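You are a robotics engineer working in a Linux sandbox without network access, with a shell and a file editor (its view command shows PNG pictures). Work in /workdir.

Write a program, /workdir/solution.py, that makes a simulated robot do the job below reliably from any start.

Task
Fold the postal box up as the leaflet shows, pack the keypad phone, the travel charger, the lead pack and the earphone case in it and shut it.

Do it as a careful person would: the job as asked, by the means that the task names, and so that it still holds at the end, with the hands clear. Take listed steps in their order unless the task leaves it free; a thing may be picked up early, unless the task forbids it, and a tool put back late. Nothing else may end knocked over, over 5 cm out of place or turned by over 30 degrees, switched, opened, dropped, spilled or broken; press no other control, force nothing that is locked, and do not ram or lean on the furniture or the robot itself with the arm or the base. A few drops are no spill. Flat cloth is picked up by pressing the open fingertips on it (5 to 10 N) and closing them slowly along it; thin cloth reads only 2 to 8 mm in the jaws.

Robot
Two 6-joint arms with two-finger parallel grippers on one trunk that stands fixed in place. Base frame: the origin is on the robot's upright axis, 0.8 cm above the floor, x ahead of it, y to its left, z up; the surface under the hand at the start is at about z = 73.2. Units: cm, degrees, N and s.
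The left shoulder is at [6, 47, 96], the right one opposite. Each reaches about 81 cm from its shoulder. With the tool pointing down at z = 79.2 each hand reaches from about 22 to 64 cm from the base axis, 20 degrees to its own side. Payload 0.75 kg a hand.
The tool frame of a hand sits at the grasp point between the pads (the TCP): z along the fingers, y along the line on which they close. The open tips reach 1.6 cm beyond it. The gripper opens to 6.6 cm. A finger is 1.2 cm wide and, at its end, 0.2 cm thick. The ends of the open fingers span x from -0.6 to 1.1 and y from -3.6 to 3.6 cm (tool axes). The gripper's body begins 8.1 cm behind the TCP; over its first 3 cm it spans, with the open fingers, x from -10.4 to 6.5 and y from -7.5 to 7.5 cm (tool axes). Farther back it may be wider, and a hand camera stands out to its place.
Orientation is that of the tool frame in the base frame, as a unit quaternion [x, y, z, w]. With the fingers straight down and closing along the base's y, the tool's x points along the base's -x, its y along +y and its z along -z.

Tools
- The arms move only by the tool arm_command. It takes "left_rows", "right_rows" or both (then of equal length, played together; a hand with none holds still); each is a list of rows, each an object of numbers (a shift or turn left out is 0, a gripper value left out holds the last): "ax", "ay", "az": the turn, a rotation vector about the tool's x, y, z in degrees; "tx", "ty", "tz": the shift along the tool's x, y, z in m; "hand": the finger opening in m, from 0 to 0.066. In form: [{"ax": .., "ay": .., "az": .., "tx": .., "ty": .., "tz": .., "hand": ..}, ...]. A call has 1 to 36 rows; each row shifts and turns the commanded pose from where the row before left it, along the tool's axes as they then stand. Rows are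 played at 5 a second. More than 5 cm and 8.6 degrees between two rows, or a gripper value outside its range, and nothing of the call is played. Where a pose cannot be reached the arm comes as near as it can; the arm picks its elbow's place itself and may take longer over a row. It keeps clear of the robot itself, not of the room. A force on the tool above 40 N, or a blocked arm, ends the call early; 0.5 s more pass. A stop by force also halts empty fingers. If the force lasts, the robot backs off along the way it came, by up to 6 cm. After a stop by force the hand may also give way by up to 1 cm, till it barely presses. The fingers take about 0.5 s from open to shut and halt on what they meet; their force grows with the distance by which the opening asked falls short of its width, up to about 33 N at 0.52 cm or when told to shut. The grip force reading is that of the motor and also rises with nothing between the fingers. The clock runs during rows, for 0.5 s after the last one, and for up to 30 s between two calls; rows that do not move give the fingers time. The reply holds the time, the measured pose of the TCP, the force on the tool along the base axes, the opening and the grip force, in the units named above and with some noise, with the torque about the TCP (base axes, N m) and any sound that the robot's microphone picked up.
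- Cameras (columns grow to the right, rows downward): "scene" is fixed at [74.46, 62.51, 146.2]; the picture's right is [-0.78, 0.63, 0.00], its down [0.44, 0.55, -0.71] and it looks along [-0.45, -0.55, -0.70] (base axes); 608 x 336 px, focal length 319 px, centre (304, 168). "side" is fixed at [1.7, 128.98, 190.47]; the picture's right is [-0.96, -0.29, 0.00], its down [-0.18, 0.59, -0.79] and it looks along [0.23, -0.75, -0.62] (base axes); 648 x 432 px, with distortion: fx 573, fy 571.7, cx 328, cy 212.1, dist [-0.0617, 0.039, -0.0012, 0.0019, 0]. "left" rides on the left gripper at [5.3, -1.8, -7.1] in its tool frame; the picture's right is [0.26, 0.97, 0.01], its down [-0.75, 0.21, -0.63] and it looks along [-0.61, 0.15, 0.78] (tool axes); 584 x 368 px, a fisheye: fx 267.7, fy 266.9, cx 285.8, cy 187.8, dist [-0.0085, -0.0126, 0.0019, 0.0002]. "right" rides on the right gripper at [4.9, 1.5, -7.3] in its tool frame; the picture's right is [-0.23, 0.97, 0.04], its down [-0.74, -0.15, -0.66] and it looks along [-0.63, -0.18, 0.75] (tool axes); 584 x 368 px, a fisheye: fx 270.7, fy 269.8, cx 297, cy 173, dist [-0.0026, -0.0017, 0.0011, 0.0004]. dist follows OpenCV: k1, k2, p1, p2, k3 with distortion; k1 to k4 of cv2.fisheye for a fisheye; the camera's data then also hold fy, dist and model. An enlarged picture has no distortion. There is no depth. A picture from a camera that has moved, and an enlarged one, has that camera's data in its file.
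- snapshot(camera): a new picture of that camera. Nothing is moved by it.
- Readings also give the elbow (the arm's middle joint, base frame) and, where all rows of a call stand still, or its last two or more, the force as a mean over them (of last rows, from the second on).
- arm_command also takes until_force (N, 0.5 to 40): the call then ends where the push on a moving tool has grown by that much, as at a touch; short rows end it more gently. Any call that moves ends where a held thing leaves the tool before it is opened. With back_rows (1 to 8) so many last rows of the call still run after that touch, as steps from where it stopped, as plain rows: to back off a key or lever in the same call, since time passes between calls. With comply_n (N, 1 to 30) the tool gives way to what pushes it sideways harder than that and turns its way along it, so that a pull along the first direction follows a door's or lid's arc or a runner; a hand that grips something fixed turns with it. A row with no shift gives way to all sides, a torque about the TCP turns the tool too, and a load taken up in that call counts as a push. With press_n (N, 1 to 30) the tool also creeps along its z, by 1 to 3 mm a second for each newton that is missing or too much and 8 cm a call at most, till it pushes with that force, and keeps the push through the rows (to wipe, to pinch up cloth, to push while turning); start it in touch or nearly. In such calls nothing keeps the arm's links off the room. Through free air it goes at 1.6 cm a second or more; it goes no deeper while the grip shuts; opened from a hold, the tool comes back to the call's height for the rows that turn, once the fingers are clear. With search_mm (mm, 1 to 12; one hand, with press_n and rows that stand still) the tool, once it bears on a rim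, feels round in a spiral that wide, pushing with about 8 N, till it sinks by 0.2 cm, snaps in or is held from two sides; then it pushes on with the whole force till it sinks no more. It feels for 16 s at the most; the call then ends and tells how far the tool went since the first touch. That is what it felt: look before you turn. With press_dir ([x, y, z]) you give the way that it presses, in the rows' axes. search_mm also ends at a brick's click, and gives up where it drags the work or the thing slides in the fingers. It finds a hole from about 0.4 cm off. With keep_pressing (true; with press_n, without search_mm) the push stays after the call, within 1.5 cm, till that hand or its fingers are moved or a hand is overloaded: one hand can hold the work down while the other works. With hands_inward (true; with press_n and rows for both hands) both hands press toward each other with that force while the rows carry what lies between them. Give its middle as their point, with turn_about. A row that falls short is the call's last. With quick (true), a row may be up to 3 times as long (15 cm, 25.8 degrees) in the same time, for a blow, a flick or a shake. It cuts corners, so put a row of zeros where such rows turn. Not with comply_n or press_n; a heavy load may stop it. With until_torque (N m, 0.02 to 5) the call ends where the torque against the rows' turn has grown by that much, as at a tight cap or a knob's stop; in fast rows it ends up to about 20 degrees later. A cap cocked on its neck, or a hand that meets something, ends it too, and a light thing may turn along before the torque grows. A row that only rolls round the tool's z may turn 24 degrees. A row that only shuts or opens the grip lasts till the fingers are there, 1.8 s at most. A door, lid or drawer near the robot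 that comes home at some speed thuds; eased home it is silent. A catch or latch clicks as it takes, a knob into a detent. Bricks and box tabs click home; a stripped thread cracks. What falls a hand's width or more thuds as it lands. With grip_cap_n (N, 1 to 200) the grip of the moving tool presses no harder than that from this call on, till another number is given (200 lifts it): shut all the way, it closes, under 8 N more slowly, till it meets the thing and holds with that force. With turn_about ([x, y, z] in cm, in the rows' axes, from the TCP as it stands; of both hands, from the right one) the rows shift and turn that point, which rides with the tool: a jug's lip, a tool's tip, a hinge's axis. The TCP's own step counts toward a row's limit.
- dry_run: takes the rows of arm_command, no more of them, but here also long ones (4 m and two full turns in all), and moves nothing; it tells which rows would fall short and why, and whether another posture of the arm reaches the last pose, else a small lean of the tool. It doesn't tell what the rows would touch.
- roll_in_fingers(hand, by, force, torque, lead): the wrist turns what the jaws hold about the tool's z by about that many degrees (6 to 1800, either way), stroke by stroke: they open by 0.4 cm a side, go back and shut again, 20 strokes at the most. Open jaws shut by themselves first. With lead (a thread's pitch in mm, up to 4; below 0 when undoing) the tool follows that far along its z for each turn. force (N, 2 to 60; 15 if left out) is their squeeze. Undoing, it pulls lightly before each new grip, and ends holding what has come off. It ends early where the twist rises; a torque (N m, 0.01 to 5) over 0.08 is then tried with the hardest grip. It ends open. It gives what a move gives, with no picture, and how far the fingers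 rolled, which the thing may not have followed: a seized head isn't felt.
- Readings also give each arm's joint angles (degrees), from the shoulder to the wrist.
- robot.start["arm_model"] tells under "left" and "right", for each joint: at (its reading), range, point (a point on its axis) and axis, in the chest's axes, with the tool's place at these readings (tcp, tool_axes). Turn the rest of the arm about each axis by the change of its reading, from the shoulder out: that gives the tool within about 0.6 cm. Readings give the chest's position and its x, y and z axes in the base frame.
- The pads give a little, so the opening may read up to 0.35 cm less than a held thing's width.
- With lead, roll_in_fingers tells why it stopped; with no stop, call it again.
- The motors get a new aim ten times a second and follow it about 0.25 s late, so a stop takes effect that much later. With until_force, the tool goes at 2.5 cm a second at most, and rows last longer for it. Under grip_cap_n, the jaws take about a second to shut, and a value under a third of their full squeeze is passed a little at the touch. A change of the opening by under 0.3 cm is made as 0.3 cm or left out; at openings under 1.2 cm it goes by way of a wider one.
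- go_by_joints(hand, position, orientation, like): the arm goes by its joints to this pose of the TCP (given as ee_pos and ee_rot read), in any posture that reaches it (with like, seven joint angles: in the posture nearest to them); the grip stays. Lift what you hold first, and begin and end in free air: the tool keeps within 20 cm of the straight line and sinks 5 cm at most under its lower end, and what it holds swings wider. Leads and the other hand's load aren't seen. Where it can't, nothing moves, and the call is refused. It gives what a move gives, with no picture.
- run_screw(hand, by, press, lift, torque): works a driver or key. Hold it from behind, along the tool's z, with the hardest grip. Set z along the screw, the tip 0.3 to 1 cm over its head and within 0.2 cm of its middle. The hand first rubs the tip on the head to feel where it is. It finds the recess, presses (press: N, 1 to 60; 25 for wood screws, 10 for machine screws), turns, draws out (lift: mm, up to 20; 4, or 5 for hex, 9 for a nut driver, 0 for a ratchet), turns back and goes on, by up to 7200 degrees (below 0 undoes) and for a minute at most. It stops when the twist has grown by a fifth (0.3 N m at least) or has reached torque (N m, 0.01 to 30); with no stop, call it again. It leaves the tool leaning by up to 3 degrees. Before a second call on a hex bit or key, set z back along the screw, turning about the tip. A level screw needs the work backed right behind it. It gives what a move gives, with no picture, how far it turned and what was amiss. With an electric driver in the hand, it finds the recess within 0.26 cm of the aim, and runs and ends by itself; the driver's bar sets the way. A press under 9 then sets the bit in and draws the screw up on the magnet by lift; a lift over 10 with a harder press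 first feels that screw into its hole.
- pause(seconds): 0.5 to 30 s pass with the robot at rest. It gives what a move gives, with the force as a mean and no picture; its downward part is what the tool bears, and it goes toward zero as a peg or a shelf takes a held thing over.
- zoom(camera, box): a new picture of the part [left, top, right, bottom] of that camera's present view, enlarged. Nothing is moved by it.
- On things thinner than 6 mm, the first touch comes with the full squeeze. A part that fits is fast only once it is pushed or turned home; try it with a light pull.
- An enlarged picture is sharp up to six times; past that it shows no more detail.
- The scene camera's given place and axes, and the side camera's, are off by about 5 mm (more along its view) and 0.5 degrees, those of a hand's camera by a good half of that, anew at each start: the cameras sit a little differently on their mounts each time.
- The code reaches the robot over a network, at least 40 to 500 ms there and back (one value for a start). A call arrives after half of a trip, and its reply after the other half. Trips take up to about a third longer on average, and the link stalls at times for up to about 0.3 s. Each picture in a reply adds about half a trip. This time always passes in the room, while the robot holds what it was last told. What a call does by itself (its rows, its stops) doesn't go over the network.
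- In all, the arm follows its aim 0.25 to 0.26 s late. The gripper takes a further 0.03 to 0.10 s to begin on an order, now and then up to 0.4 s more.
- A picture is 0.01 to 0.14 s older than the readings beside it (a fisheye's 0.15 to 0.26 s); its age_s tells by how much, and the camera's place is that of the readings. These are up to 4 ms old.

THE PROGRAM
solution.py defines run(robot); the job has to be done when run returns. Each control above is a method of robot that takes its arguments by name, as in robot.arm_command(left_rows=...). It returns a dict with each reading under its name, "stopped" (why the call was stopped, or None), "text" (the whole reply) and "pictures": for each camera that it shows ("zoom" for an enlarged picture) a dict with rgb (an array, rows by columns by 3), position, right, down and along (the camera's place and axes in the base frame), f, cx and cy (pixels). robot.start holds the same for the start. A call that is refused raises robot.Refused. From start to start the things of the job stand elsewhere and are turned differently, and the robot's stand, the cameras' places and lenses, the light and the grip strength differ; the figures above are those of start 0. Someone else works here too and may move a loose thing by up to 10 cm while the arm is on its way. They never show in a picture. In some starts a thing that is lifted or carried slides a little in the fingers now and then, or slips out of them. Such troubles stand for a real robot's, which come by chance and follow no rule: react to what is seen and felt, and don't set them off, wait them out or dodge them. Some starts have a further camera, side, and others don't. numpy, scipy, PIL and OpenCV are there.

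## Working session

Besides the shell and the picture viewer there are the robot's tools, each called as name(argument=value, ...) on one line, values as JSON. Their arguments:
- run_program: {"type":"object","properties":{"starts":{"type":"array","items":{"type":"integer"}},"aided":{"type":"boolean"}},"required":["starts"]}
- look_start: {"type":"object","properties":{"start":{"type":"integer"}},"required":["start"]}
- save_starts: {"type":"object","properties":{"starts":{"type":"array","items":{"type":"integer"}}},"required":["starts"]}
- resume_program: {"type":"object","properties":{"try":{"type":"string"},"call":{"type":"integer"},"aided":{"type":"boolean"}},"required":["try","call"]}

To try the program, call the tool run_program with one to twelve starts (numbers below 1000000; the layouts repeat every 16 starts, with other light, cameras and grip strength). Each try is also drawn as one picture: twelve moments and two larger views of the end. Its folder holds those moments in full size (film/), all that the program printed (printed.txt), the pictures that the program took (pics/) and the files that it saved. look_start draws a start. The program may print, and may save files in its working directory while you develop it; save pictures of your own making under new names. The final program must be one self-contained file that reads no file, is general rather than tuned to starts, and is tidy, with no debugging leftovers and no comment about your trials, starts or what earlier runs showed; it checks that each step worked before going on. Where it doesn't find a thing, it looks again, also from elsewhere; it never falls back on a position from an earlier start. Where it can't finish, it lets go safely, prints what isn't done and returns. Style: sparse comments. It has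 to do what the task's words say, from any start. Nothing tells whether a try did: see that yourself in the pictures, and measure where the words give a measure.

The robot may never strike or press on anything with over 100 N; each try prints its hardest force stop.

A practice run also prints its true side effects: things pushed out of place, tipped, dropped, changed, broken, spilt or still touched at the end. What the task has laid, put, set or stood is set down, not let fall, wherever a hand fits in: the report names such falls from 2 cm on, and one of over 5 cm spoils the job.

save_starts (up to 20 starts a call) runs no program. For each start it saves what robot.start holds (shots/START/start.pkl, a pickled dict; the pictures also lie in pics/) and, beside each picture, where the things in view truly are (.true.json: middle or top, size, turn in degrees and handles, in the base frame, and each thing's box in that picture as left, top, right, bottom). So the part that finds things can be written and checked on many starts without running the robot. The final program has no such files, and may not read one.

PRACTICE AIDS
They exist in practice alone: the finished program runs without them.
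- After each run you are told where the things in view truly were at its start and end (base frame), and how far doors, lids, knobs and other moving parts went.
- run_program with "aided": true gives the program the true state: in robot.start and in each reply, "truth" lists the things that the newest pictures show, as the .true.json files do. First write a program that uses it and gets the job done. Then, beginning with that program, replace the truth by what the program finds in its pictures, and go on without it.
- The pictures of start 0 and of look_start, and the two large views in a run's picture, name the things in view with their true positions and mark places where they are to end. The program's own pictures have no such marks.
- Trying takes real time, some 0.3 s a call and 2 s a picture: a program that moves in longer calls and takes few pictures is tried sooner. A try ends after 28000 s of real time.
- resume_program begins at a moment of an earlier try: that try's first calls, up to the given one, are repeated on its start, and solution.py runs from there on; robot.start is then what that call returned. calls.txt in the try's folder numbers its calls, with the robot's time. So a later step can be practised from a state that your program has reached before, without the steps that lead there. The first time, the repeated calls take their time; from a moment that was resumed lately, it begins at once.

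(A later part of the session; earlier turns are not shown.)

```bash
cd /workdir; ls; ls src old; wc -l src/*; cat src/a_base.py src/b_kin.py
```

```text
boxposes.json
geo.py
mk.sh
mont.py
old
pics
runs
shots
solution.py
src
start0
old:
cal.py
cal2.py
cal3.py
cal4.py
cal5.py
calv.py
e1.py
e10.py
e11.py
e12.py
e13.py
e2.py
e3.py
e4.py
e5.py
e6.py
e7.py
e8.py
e9.py
kp.py
lib1.py
ortho.py
r.py
src1
t.py

src:
a_base.py
b_kin.py
c_box.py
d_arm.py
e_rig.py
x_dev.py
x_m.py
x_m2.py
  179 src/a_base.py
   53 src/b_kin.py
  106 src/c_box.py
  116 src/d_arm.py
  174 src/e_rig.py
   17 src/x_dev.py
   34 src/x_m.py
   77 src/x_m2.py
  756 total
from collections import namedtuple
from types import SimpleNamespace

import cv2
import numpy as np
from scipy.ndimage import map_coordinates
from scipy.optimize import least_squares
from scipy.spatial.transform import Rotation

X, Y, Z = np.eye(3)
SIDES = ('left', 'right')
DOWN = np.diag([-1.0, 1, -1])


def vec(*parts):
    return np.stack(np.broadcast_arrays(*parts), -1).astype(float)


def norm(v):
    return np.linalg.norm(v, axis=-1)


def unit(v):
    return v / norm(v)[..., None]


def rot(axis, deg):
    x, y, z = axis
    K = np.array([[0, -z, y], [z, 0, -x], [-y, x, 0]], float)
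    a = np.radians(deg)[..., None, None]
    return np.eye(3) + np.sin(a) * K + (1 - np.cos(a)) * (K @ K)


def rotvec(R):
    return Rotation.from_matrix(R).as_rotvec()


def pose(R=np.eye(3), p=(0, 0, 0)):
    T = np.zeros(np.broadcast_shapes(np.shape(R)[:-2], np.shape(p)[:-1]) + (4, 4))
    T[..., :3, :3], T[..., :3, 3], T[..., 3, 3] = R, p, 1
    return T


def shift(x=0, y=0, z=0):
    return pose(p=vec(x, y, z))


def turn(axis, deg):
    return pose(rot(axis, deg))


def twist(v):
    return pose(cv2.Rodrigues(np.array(v[3:6], float))[0], v[:3])


def inv(T):
    R = T[..., :3, :3].swapaxes(-1, -2)
    return pose(R, -(R @ T[..., :3, 3:])[..., 0])


def apply(T, pts):
    pts = np.asarray(pts, float)
    return pts @ T[..., :3, :3].swapaxes(-1, -2) + (T[..., None, :3, 3] if pts.ndim > 1 else T[..., :3, 3])


def blend(A, B, t):
    part = cv2.Rodrigues(t * rotvec(A[:3, :3].T @ B[:3, :3]))[0]
    return pose(A[:3, :3] @ part, A[:3, 3] + t * (B[:3, 3] - A[:3, 3]))


def gap(A, B):
    return norm(B[:3, 3] - A[:3, 3]), np.degrees(norm(rotvec(A[:3, :3].T @ B[:3, :3])))


def heading(T):
    return np.degrees(np.arctan2(T[..., 1, 0], T[..., 0, 0]))


def wrap(deg, period=360):
    return (deg + period / 2) % period - period / 2


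def sin(deg):
    return np.sin(np.radians(deg))


def cos(deg):
    return np.cos(np.radians(deg))


def short_of(value, least):
    return np.maximum(least - value, 0)


def block(xs, ys, zs):
    return np.array([(x, y, z) for x in xs for y in ys for z in zs], float)


def rectangle(x0, x1, y0, y1):
    return np.array([(x0, y0), (x1, y0), (x1, y1), (x0, y1)], float)


def prism(outline, low, high):
    """A convex solid as its bounding planes, from an anticlockwise outline."""
    along = np.roll(outline, -1, 0) - outline
    out = unit(vec(along[:, 1], -along[:, 0], 0))
    planes = [[*n, -n[:2] @ p] for n, p in zip(out, outline)] + [[0, 0, 1, -high], [0, 0, -1, low]]
    return np.array(planes + planes[-1:] * (10 - len(planes)))


def distance(solids, pts):
    if not len(solids):
        return np.full(pts.shape[:-1], 99.0)
    planes = np.asarray(solids, np.float32).swapaxes(0, 1)
    flat = np.ones((4, pts[..., 0].size), np.float32)
    flat[:3] = pts.reshape(-1, 3).T
    return (planes.reshape(-1, 4) @ flat).reshape(10, len(solids), -1).max(0).min(0).reshape(pts.shape[:-1])


class Failed(Exception):
    pass


class View:
    """A picture with its camera's lens and pose."""

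    def __init__(self, pic):
        self.rgb = np.ascontiguousarray(pic['rgb'])
        self.h, self.w = self.rgb.shape[:2]
        axes = np.array([pic['right'], pic['down'], pic['along']], float).T
        self.T = pose(Rotation.from_matrix(axes).as_matrix(), pic['position'])
        self.f = np.array([pic['f'], pic.get('fy', pic['f'])], float)
        self.c = np.array([pic['cx'], pic['cy']], float) - 0.5
        self.model = pic.get('model')
        self.dist = np.array(pic.get('dist', np.zeros(5)), float)

    def pixels(self, pts, T=None):
        q = apply(inv(self.T if T is None else T), pts)
        k = self.dist
        if self.model == 'fisheye':
            r = np.hypot(q[..., 0], q[..., 1]) + 1e-9
            a = np.minimum(np.arctan2(r, q[..., 2]), 1.6)
            s = a * a
            m = q[..., :2] * (a * (1 + s * (k[0] + s * (k[1] + s * (k[2] + s * k[3])))) / r)[..., None]
        else:
            m = q[..., :2] / np.maximum(q[..., 2:], 1e-3)
            x, y = np.clip(m[..., 0], -1.2, 1.2), np.clip(m[..., 1], -1.2, 1.2)
            s = x * x + y * y
            m = m * (1 + s * (k[0] + s * (k[1] + s * k[4])))[..., None] + np.stack(
                [2 * k[2] * x * y + k[3] * (s + 2 * x * x), k[2] * (s + 2 * y * y) + 2 * k[3] * x * y], -1)
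        return m * self.f + self.c

    def rays(self, px, T=None):
        m = (np.asarray(px, float) - self.c) / self.f
        k = self.dist
        if self.model == 'fisheye':
            r = np.linalg.norm(m, axis=-1) + 1e-9
            a = r.copy()
            for _ in range(8):
                s = np.minimum(a * a, 2.5)
                a = r / (1 + s * (k[0] + s * (k[1] + s * (k[2] + s * k[3]))))
            d = np.concatenate([m * (np.sin(a) / r)[..., None], np.cos(a)[..., None]], -1)
        else:
            m = cv2.undistortPoints(m.reshape(-1, 1, 2), np.eye(3), k).reshape(m.shape)
            d = np.concatenate([m, np.ones_like(m[..., :1])], -1)
            d /= np.linalg.norm(d, axis=-1, keepdims=True)
        return d @ (self.T if T is None else T)[:3, :3].T

    def on_plane(self, px, z):
        d = self.rays(px)
        return self.T[:3, 3] + d * ((z - self.T[2, 3]) / d[..., 2:])

    def inside(self, px, margin=2):
        return ((px >= margin) & (px <= np.array([self.w, self.h]) - 1 - margin)).all(-1)

    def sample(self, pts, image=None):
        px = self.pixels(pts).astype(np.float32)
        return cv2.remap(self.rgb if image is None else image, px[..., 0], px[..., 1], cv2.INTER_LINEAR)


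class Kinematics:
    """Six joints with a spherical wrist, built from the robot's own model."""

    def __init__(self, start, side):
        m = start['arm_model'][side]
        used = [i for i, r in enumerate(m['range']) if r[1] > r[0]]
        chest = pose(np.array(start['chest axes'], float).T, start['chest position'])
        self.used = used
        self.limits = np.array(m['range'], float)[used]
        self.axis = np.array([unit(chest[:3, :3] @ m['axis'][i]) for i in used])
        self.point = apply(chest, np.array(m['point'])[used])
        self.tool = chest @ pose(Rotation.from_matrix(np.array(m['tool_axes']).T).as_matrix(), m['tcp'])
        self.tool, self.axis, self.point = self.chain(-np.array(m['at'])[used])
        self.shoulder = self.point[1]
        self.wrist = apply(inv(self.tool), self.point[4])

    def chain(self, q):
        R, t = np.eye(3), np.zeros(np.shape(q)[:-1] + (3,))
        axes, points = [], []
        for i, (a, p) in enumerate(zip(self.axis, self.point)):
            points.append(R @ p + t)
            R = R @ rot(a, q[..., i])
            axes.append(R @ a)
            t = points[-1] - R @ p
        return pose(R, t) @ self.tool, np.stack(axes, -2), np.stack(points, -2)

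    def forward(self, q):
        return self.chain(q)[0]

    def jacobian(self, q):
        T, axes, points = self.chain(q)
        return np.vstack([np.cross(axes, T[:3, 3] - points).T, axes.T])

    def inverse(self, T):
        """Joint angles for poses; beyond reach the elbow's angle turns negative."""
        d = apply(T, self.wrist) - self.shoulder
        upper, fore = self.point[2] - self.point[1], self.point[4] - self.point[2]
        a, b, c = norm(upper), norm(fore), norm(d)
        rise = np.arcsin(d[..., 2] / c)
        over = np.maximum(c - a - b, 0) / a
        up = rise + np.arccos(np.clip((a * a + c * c - b * b) / (2 * a * c), -1, 1)) - over
        down = rise - np.arccos(np.clip((b * b + c * c - a * a) / (2 * b * c), -1, 1)) + over
        q = np.zeros(np.shape(c) + (6,))
        q[..., 0] = np.degrees(np.arctan2(d[..., 1], d[..., 0])) * np.sign(self.axis[0, 2])
        q[..., 1] = np.degrees(np.arctan2(upper[2], upper[0]) - up)
        q[..., 2] = np.degrees(np.arctan2(fore[2], fore[0]) - down) - q[..., 1]
        frame = self.tool[:3, :3].T @ np.array([np.cross(self.axis[4], self.axis[3]), self.axis[4], self.axis[3]]).T
        W = frame.T @ (inv(self.forward(q)) @ T)[..., :3, :3] @ frame
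        sign = np.sign(self.axis[5] @ self.axis[3])
        q[..., 3:] = np.degrees(vec(np.arctan2(W[..., 1, 2], W[..., 0, 2]), np.arccos(np.clip(W[..., 2, 2], -1, 1)),
                                    sign * np.arctan2(W[..., 2, 1], -W[..., 2, 0])))
        return q
```

```bash
cd /workdir; cat src/c_box.py src/d_arm.py
```

```text
# The blank's die cut, flat: x across it, y from the front wall to the lid, z up from the card's middle.
HALF = 0.14
SIDE_X, WALL_Y, EAR_Y, RIM_Y, INNER_Y, WING_X, FLAP_Y = 11.14, 8.67, 8.32, 13.55, 14.25, 10.69, 29.86


def mirrored(points):
    return points + [(-x, y) for x, y in points[::-1]]


def die_cut():
    """Panels by name: parent, a point of the crease, the way the panel extends from it, outline."""
    cut = {
        'base': (None, (0, 0), Y, mirrored([(SIDE_X, -WALL_Y), (SIDE_X, WALL_Y)])),
        'front': ('base', (0, -WALL_Y), -Y, mirrored([(11.3, -RIM_Y), (11.3, -WALL_Y)])),
        'rim': ('front', (0, -RIM_Y), -Y, mirrored([(10.9, -INNER_Y), (10.9, -RIM_Y)])),
        'inner': ('rim', (0, -INNER_Y), -Y, mirrored([(10.57, -18.77), (10.9, -INNER_Y)])),
        'back': ('base', (0, WALL_Y), Y, mirrored([(SIDE_X, WALL_Y), (SIDE_X, RIM_Y)])),
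        'lid': ('back', (0, RIM_Y), Y, mirrored([(WING_X, RIM_Y), (WING_X, FLAP_Y)])),
        'flap': ('lid', (0, FLAP_Y), Y, mirrored([(10.28, FLAP_Y), (9.04, 34.06)])),
    }
    for s, tag in ((1, '+'), (-1, '-')):
        half = {
            'side': ('base', (s * SIDE_X, 0), s * X,
                     [(SIDE_X, -EAR_Y), (16.05, -EAR_Y), (16.05, EAR_Y), (SIDE_X, EAR_Y)]),
            'front ear': ('side' + tag, (0, -EAR_Y), -Y,
                          [(11.48, -14.16), (14.86, -14.16), (15.88, -12.14), (15.88, -EAR_Y), (11.48, -EAR_Y)]),
            'back ear': ('side' + tag, (0, EAR_Y), Y,
                         [(11.48, EAR_Y), (15.88, EAR_Y), (15.88, 12.14), (14.86, 14.14), (11.48, 14.14)]),
            'wing': ('lid', (s * WING_X, 0), s * X,
                     [(WING_X, 14.3), (11.5, 14.6), (12.4, 15.1), (13.2, 15.95), (14.1, 17.4), (14.82, 18.86),
                      (14.82, 27.77), (WING_X, 29.33)]),
            'tab': ('inner', (0, -18.77), -Y, [(4.62, -19.06), (7.72, -19.06), (7.88, -18.77), (4.46, -18.77)]),
        }
        for name, (parent, crease, way, outline) in half.items():
            cut[name + tag] = (parent, crease, way, [(s * x, y) for x, y in outline][::s])
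    return {name: (parent, np.array([*crease, 0.0]), way, np.array(outline))
            for name, (parent, crease, way, outline) in cut.items()}


PANELS = die_cut()
SLOTS = [np.array([(x - 1.82, -8.07), (x - 1.82, -7.64), (x + 1.82, -7.64), (x + 1.82, -8.07)]) for x in (-6.17, 6.17)]


def panel_poses(angles):
    poses = {None: np.eye(4)}
    for name, (parent, crease, way, _) in PANELS.items():
        R = rot((way[1], -way[0], 0), angles.get(name, 0.0))
        poses[name] = poses[parent] @ pose(R, crease - R @ crease)
    return poses


def outside_by(outline, pts):
    """How far points lie outside a convex anticlockwise outline (below zero: inside)."""
    along = np.roll(outline, -1, 0) - outline
    out = np.c_[along[:, 1], -along[:, 0]] / np.linalg.norm(along, axis=1)[:, None]
    return (pts[..., :2] @ out.T - (out * outline).sum(1)).max(-1)


def edge_samples(step=0.5):
    """Points on the panels' edges: panel, place, direction, whether it is a cut edge."""
    rows = []
    for name, outline in [(n, p[3]) for n, p in PANELS.items()] + [(None, slot) for slot in SLOTS]:
        for a, b in zip(outline, np.roll(outline, -1, 0)):
            way = unit([*(b - a), 0])
            n = int(round(np.linalg.norm(b - a) / step))
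            for t in (np.arange(n) + 0.5) / max(n, 1):
                p = np.array([*(a + t * (b - a)), 0])
                beyond = p + np.outer([0.05, 0.45], np.cross(way, Z))
                covered = np.min([outside_by(v[3], beyond) for v in PANELS.values()], 0) < 0
                if name is None or not covered.any():
                    rows.append((name or 'base', p, way, 'slot' if name is None else 'cut'))
                else:
                    rows.append((name, p, way, 'crease' if covered[0] else 'slit'))
    return tuple(np.array(column) for column in zip(*rows))


EDGES = edge_samples()
SLABS = {name: prism(panel[3], -HALF, HALF) for name, panel in PANELS.items() if not name.startswith('tab')}
LENGTH = {name: float(((outline - crease[:2]) @ way[:2]).max()) for name, (_, crease, way, outline) in PANELS.items()}


class Box:
    """Where the box lies and how far each crease is folded."""

    def __init__(self, place):
        self.place = place
        self.angles = dict.fromkeys(PANELS, 0.0)

    def panels(self, bent=None):
        return panel_poses({**self.angles, **(bent or {})})

    def crease(self, name, bent=None):
        """A crease's frame: x along it from its middle, y where the flat panel points, z to its inside."""
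        parent, point, way, outline = PANELS[name]
        along = np.cross(way, Z)
        span = (outline - point[:2]) @ along[:2]
        return self.panels(bent)[parent] @ pose(np.array([along, way, Z]).T, point + along * (span.max() + span.min()) / 2)

    def solids(self, bent=None, lift=np.eye(4)):
        poses = self.panels(bent)
        return [slab @ inv(lift @ poses[name]) for name, slab in SLABS.items()]

    def corners(self, bent=None):
        poses = self.panels(bent)
        return np.vstack([apply(poses[name], vec(*PANELS[name][3].T, 0)) for name in SLABS])


TIP_Z, WIDE = 1.65, 6.6
FINGER_CUTS = np.array([(TIP_Z, -0.22, 0.78, 0.0, 0.17), (-3.0, -2.0, 1.85, 0.48, 2.25), (-4.8, -2.7, 2.8, 0.66, 2.7),
                        (-7.2, -2.0, 2.0, 0.75, 2.75)])


def finger_points():
    rows = []
    for z in (TIP_Z, 0.9, 0.1, -0.9, -1.9, -3.0, -4.0, -4.8, -6.0, -7.2):
        x0, x1, y0, y1 = (np.interp(-z, -FINGER_CUTS[:, 0], column) for column in FINGER_CUTS.T[1:])
        rows.append(block((x0, x1), (y0, y1), [z]))
    return np.vstack(rows)


FINGER = finger_points()
HOUSINGS = [block((-1.85, 1.85), np.linspace(-7.5, 7.5, 7), (-7.2, -10)),
            block((-11, -8, -5, -2), (-2.7, 0, 2.7), (-9.5, -14)),
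            block((3.5, 6.5), (-3.3, 0, 3.3), (-7, -9.5)),
            block((-3.5, 3.5), (-3.5, 3.5), (-11, -14, -17, -20, -23))]
HAND_BALLS = np.array([(0, y, -8.6, 2.3) for y in (-6, -3, 0, 3, 6)] + [(-8.3, 0, -11.8, 3.7), (-4, 0, -11.8, 3.5),
                      (4.7, 0, -8.3, 3.0), (0, 0, -12, 4.2), (0, 0, -16, 4.2)])
FINGER_BALLS = np.array([(0.3, 0.3, 0.9, 0.9), (0.1, 0.9, -1.3, 1.6), (0, 1.6, -4.5, 2.6)])


def fingers(opening):
    one = FINGER + (0, opening / 2, 0)
    return [one, one * (1, -1, 1)]


def wrench(force, lever=np.zeros(3), torque=np.zeros(3)):
    return np.r_[force, np.cross(lever, force) + torque]


class Arm:
    """One arm: maps between its readings and the true tool pose, and makes up for its soft joints."""

    FRICTION = np.array([0.25, 0.58, 0.3, 0.15, 0.08, 0.33])
    STIFFNESS = np.array([43, 265, 227, 10, 37, 10.4]) * 100
    EASY = np.array([(-40, 115), (-45, 62), (34, 150), (-120, 120), (16, 112), (-163, 163)], float)

    def __init__(self, start, side):
        self.side, self.sign = side, 1 if side == 'left' else -1
        self.kin = Kinematics(start, side)
        self.errors = np.zeros(18)
        self.read(start)
        self.camera = inv(self.reading) @ View(start['pictures'][side]).T
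        self.asked = self.opening
        self.engaged = False
        self.restart()

    def read(self, reply):
        self.reading = pose(Rotation.from_quat(reply[self.side + '_ee_rot']).as_matrix(), reply[self.side + '_ee_pos'])
        self.q = self.kin.inverse(self.reading)
        self.opening = reply[self.side + '_grip_width']
        self.grip = reply[self.side + '_finger_force']
        self.force = np.array(reply.get(self.side + '_mean force', reply[self.side + '_force']))

    def restart(self):
        self.command, self.aim = self.reading, self.q
        self.push = self.way = self.strain = self.bias = np.zeros(6)

    def mount(self, errors=None):
        errors = self.errors if errors is None else errors
        return pose(p=self.kin.shoulder) @ twist(errors[:6]) @ pose(p=-self.kin.shoulder)

    def true_pose(self, q, errors=None):
        errors = self.errors if errors is None else errors
        return self.mount(errors) @ self.kin.forward(q + errors[6:12])

    def camera_pose(self, q, errors=None):
        errors = self.errors if errors is None else errors
        return self.true_pose(q, errors) @ self.camera @ twist(errors[12:])

    def joints(self, T):
        return self.kin.inverse(inv(self.mount()) @ T) - self.errors[6:12]

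    @property
    def pose(self):
        return self.true_pose(self.q)

    @property
    def goal(self):
        return self.true_pose(self.aim)

    def awkward(self, q):
        return 0.15 * (short_of(q, self.EASY[:, 0]) + short_of(self.EASY[:, 1], q)).sum(-1)

    def balls(self, q, opening):
        T, _, joints = self.kin.chain(q + self.errors[6:12])
        one = FINGER_BALLS + (0, opening / 2, 0, 0)
        hand = np.vstack([one, one * (1, -1, 1, 1), HAND_BALLS])
        t = np.linspace(0, 1, 7)[:, None]
        links = [joints[..., a:a + 1, :] * (1 - t) + joints[..., b:b + 1, :] * t for a, b in ((4, 2), (2, 1))]
        centres = np.concatenate([apply(T, hand[:, :3])] + links, -2)
        return apply(self.mount(), centres), np.r_[hand[:, 3], [4.0] * 7, [5.5] * 7]

    def give(self, q, push):
        return np.degrees(self.kin.jacobian(q).T @ push / self.STIFFNESS)

    def rows(self, q, push, opening):
        strain = self.give(q, push)
        self.way = np.clip(self.way + (q - self.aim) / 0.08 + (strain - self.strain) / 0.4, -1, 1)
        T = self.kin.forward(q + strain + self.way * self.FRICTION + self.bias)
        far, wide = gap(self.command, T)
        count, start, rows = int(max(far / 4.6, wide / 8.2)) + 1, self.command, []
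        for i in range(count):
            end = blend(start, T, (i + 1) / count)
            step, self.command = inv(self.command) @ end, end
            values = [*step[:3, 3] / 100, *np.degrees(rotvec(step[:3, :3]))]
            rows.append(dict(zip(('tx', 'ty', 'tz', 'ax', 'ay', 'az'), map(float, values))))
        self.command, self.aim, self.push, self.strain = T, q, push, strain
        if opening is not None:
            self.asked = min(max(float(opening), 0.0), WIDE)
            rows[-1]['hand'] = round(self.asked / 100, 5)
        return rows
```

```bash
cd /workdir; cat src/e_rig.py src/x_dev.py; cat mk.sh
```

```text
PLATFORM = prism(rectangle(-40, 17, -90, 90), 77.5, 83.3)
Stage = namedtuple('Stage', 'hands bent lift', defaults=(None, np.eye(4)))


class Rig:
    """Both arms, what stands around them, and the moves that they can make."""

    def __init__(self, robot):
        self.robot = robot
        self.arms = [Arm(robot.start, side) for side in SIDES]
        self.reply = robot.start
        self.random = np.random.default_rng(1)
        self.box = None
        self.table = 76.0
        self.top = rectangle(30, 60, -50, 50)
        self.fixtures = []
        self.items = {}
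        self.heard = ''

    def other(self, arm):
        return self.arms[1 - self.arms.index(arm)]

    def send(self, tracks, rest=0, **options):
        """Plays each arm's list of (joints, push, opening)."""
        rows = {arm.side + '_rows': [row for step in track for row in arm.rows(*step)] for arm, track in tracks.items()}
        count = max(map(len, rows.values())) + rest
        for i in range(0, count, 36):
            self.reply = self.robot.arm_command(
                **{key: (value + [{'tx': 0.0}] * count)[i:min(i + 36, count)] for key, value in rows.items()}, **options)
            self.heard += ' '.join(line for line in self.reply['text'].split('\n') if 'click' in line)
            for arm in self.arms:
                arm.read(self.reply)
            if self.reply['stopped'] or 'short by' in self.reply['text']:
                for arm in tracks:
                    arm.restart()
                raise Failed('a move ended early: ' + (self.reply['stopped'] or 'out of reach'))

    def track(self, arm, poses, push=None, opening=None, step=1.5, angle=5.0):
        """Straight pieces through the poses; push and opening are one value or one for each pose."""
        poses = np.reshape(poses, (-1, 4, 4))
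        pushes = np.broadcast_to(arm.push if push is None else push, (len(poses), 6))
        openings = np.broadcast_to(opening, len(poses))
        here, load, track = arm.goal, arm.push, []
        for there, new, width in zip(poses, pushes, openings):
            far, wide = gap(here, there)
            count = int(max(far / step, wide / angle, np.abs(arm.give(arm.aim, new - load)).max() / 1.5)) + 1
            for t in np.arange(1, count + 1) / count:
                track.append((arm.joints(blend(here, there, t)), load + t * (new - load), width))
            here, load = there, new
        return track

    def move(self, arm, poses, push=None, opening=None, step=1.5, angle=5.0, **options):
        self.send({arm: self.track(arm, poses, push, opening, step, angle)}, **options)

    def jaws(self, arm, opening, rest=1, **options):
        self.send({arm: [(arm.aim, arm.push, opening)]}, rest, **options)

    def settle(self, arm, within=0.12, tries=2):
        for _ in range(tries):
            far, wide = gap(arm.pose, arm.goal)
            if far < within and wide < 4 * within:
                break
            arm.bias = arm.bias + 0.8 * np.clip(arm.aim - arm.q, -1.5, 1.5)
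            self.send({arm: [(arm.aim, arm.push, None)]})

    def things(self, but=None):
        return [item.solid for item in self.items.values() if item is not but]

    def hand_cost(self, arm, T, opening, panels, frame=np.eye(4), room=-0.15, but=None):
        """How far a hand's pose is from easy reach and free room; the fingers may come within room."""
        q = arm.joints(T)
        shape = np.vstack(fingers(opening) + HOUSINGS)
        margin = np.clip(room + 0.2 * (-0.5 - shape[:, 2]), room, max(room, 1.0))
        pts = apply(T, shape)
        low = pts[..., 2].reshape(-1, len(shape)).min(0) < self.table + 13
        cost = arm.awkward(q) + short_of(pts[..., 2] - self.table, margin).max(-1)
        cost += short_of(distance([PLATFORM], pts[..., low, :]), 1.8).max(-1, initial=0)
        cost += short_of(distance(self.things(but), pts[..., low, :]), 0.6).max(-1, initial=0)
        cost += short_of(distance(self.fixtures, pts), 1.8).max(-1)
        cost += 2 * short_of(distance(panels, apply(inv(frame) @ T, shape)), margin).max(-1)
        return cost, q

    @staticmethod
    def crowding(first, second):
        apart = norm(first[0][..., :, None, :] - second[0][..., None, :, :]) - first[1][:, None] - second[1]
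        return short_of(apart, 2.0).max((-1, -2))

    def place_cost(self, place, stages, rests):
        cost = 0
        for lift in {id(stage.lift): stage.lift for stage in stages}.values():
            pts = apply(place @ lift, self.box.corners())
            cost = np.maximum(cost, short_of(distance(self.fixtures + [PLATFORM], pts), 1.5).max(-1))
        loose = [item.solid for item in self.items.values() if not item.packed]
        if loose:
            poses = self.box.panels()
            rim = np.array([apply(poses[name], p) for name, p in zip(EDGES[0][::5], EDGES[1][::5])])
            cost = cost + short_of(distance(loose, apply(place, rim)), 0.5).max(-1)
        feet = np.vstack([block((-SIDE_X, SIDE_X), (-WALL_Y, WALL_Y), [0]), *rests])
        return cost + short_of(-outside_by(self.top, apply(place, feet)), 1.0).max(-1)

    def stages_cost(self, stages, place):
        cost, last = 0, {}
        for stage in stages:
            panels, balls = self.box.solids(stage.bent, stage.lift), {}
            for arm, (T, opening) in stage.hands.items():
                more, q = self.hand_cost(arm, place @ T, opening, panels, place)
                cost = np.maximum(cost, more) + 0.1 * more + 0.1 * short_of(150, np.abs(q - last.get(arm, q)).max(-1))
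                balls[arm], last[arm] = arm.balls(q, opening), q
            balls = [balls.get(arm) or arm.balls(arm.aim, arm.opening) for arm in self.arms if arm in balls or arm.engaged]
            if len(balls) == 2:
                cost = cost + 0.5 * self.crowding(*balls)
        return cost

    def search(self, cost_of, ranges, rounds=7, size=90):
        """The cheapest values; a range is (low, liked, high) or a pair of choices."""
        low, high = (np.array([r[i] for r in ranges.values()], float) for i in (0, -1))
        free = np.array([len(r) == 3 for r in ranges.values()])
        liked = np.array([r[-2] for r in ranges.values()], float)
        batch = np.vstack([self.random.uniform(low, high, (size, len(low))),
                           liked + (high - low) * np.where(free, 0.15, 3) * self.random.normal(size=(size, len(low)))])
        kept = np.zeros((0, len(low) + 2))
        for spread in 0.16 * 0.7 ** np.arange(rounds):
            batch = np.where(free, np.clip(batch, low, high), np.where(abs(batch - low) < abs(batch - high), low, high))
            fault = cost_of(SimpleNamespace(**dict(zip(ranges, batch.T))))
            dislike = (free * ((batch - liked) / (high - low)) ** 2).sum(1)
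            kept = np.vstack([kept, np.c_[fault + 0.5 * dislike, fault, batch]])
            kept = kept[np.argsort(kept[:, 0])[:10]]
            parents = kept[self.random.integers(0, 10, size), 2:]
            batch = parents + (high - low) * np.where(free, spread, 0.4) * self.random.normal(size=parents.shape)
        return SimpleNamespace(**dict(zip(ranges, kept[0, 2:])), fault=kept[0, 1], score=kept[0, 0])

    def route_cost(self, arm, corners, opening, but):
        t = np.linspace(0, 1, 13)[1:, None]
        q = np.concatenate([a[..., None, :] * (1 - t) + b[..., None, :] * t for a, b in zip(corners, corners[1:])], -2)
        panels = self.box.solids(None, self.box.place) if self.box else []
        other = self.other(arm)
        cost = self.hand_cost(arm, arm.true_pose(q), opening, panels, room=1.5, but=but)[0] - arm.awkward(q)
        cost = cost + self.crowding(arm.balls(q, opening), other.balls(other.aim, other.opening))
        return cost.sum(-1)

    def route(self, arm, goal, opening, but):
        fault = self.route_cost(arm, [arm.aim, goal], opening, but)
        if fault < 0.05:
            return [goal], 0
        T = arm.true_pose(arm.aim + self.random.uniform(0, 1, (40, 1)) * (goal - arm.aim))
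        via = arm.joints(pose(p=self.random.uniform((-10, -12, 0), (8, 12, 18), (40, 3))) @ T)
        faults = self.route_cost(arm, np.broadcast_arrays(arm.aim, via, goal), opening, but) + arm.awkward(via)
        best = np.argmin(faults + 0.002 * (norm(via - arm.aim) + norm(via - goal)))
        return ([via[best], goal], faults[best]) if faults[best] < fault else ([goal], fault)

    def travel(self, arm, T, opening=None, but=None, pace=1.0):
        """Goes through free air to a pose."""
        goal, width = arm.joints(T), arm.opening if opening is None else opening
        corners, fault = self.route(arm, goal, width, but)
        other = self.other(arm)
        if fault > 0.05 and not other.engaged and gap(other.goal, self.home(other))[0] > 2 and gap(T, self.home(arm))[0] > 2:
            self.park(other)
            corners, fault = self.route(arm, goal, width, but)
        track = []
        for a, b in zip([arm.aim] + corners, corners):
            poses = arm.kin.forward(np.linspace(a, b, 9))
            far, wide = np.max([gap(A, B) for A, B in zip(poses, poses[1:])], 0) * 8
            count = int(max(far / 4.0, wide / 7.5, np.abs(b - a).max() / 10) / pace) + 2
            steps = np.minimum(np.minimum(np.arange(count), np.arange(count)[::-1]) + 1, 2)
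            track += [(a + (b - a) * t, np.zeros(6), opening) for t in np.cumsum(steps) / steps.sum()]
        self.send({arm: track})

    def home(self, arm):
        return pose(rot(Z, -30 * arm.sign) @ DOWN, (32, 36 * arm.sign, 95))

    def park(self, arm):
        self.travel(arm, self.home(arm))
import pickle
LOG=[]
class Rec:
    def __init__(s,robot):
        s.r=robot; s.start=robot.start; s.Refused=robot.Refused; s.n=0
        LOG.append(('start',{},robot.start))
    def __getattr__(s,name):
        def f(**kw):
            s.n+=1
            r=getattr(s.r,name)(**kw)
            LOG.append((name,kw,r))
            return r
        return f
    def save(s):
        pickle.dump(LOG,open('log.pkl','wb'))
def Tof(r,side):
    return pose(Rotation.from_quat(r[side+'_ee_rot']).as_matrix(),r[side+'_ee_pos'])
cd /workdir; cat src/{a_base,b_kin,c_box,d_arm,x_dev,x_m2}.py /tmp/calv.py $@ > solution.py
```

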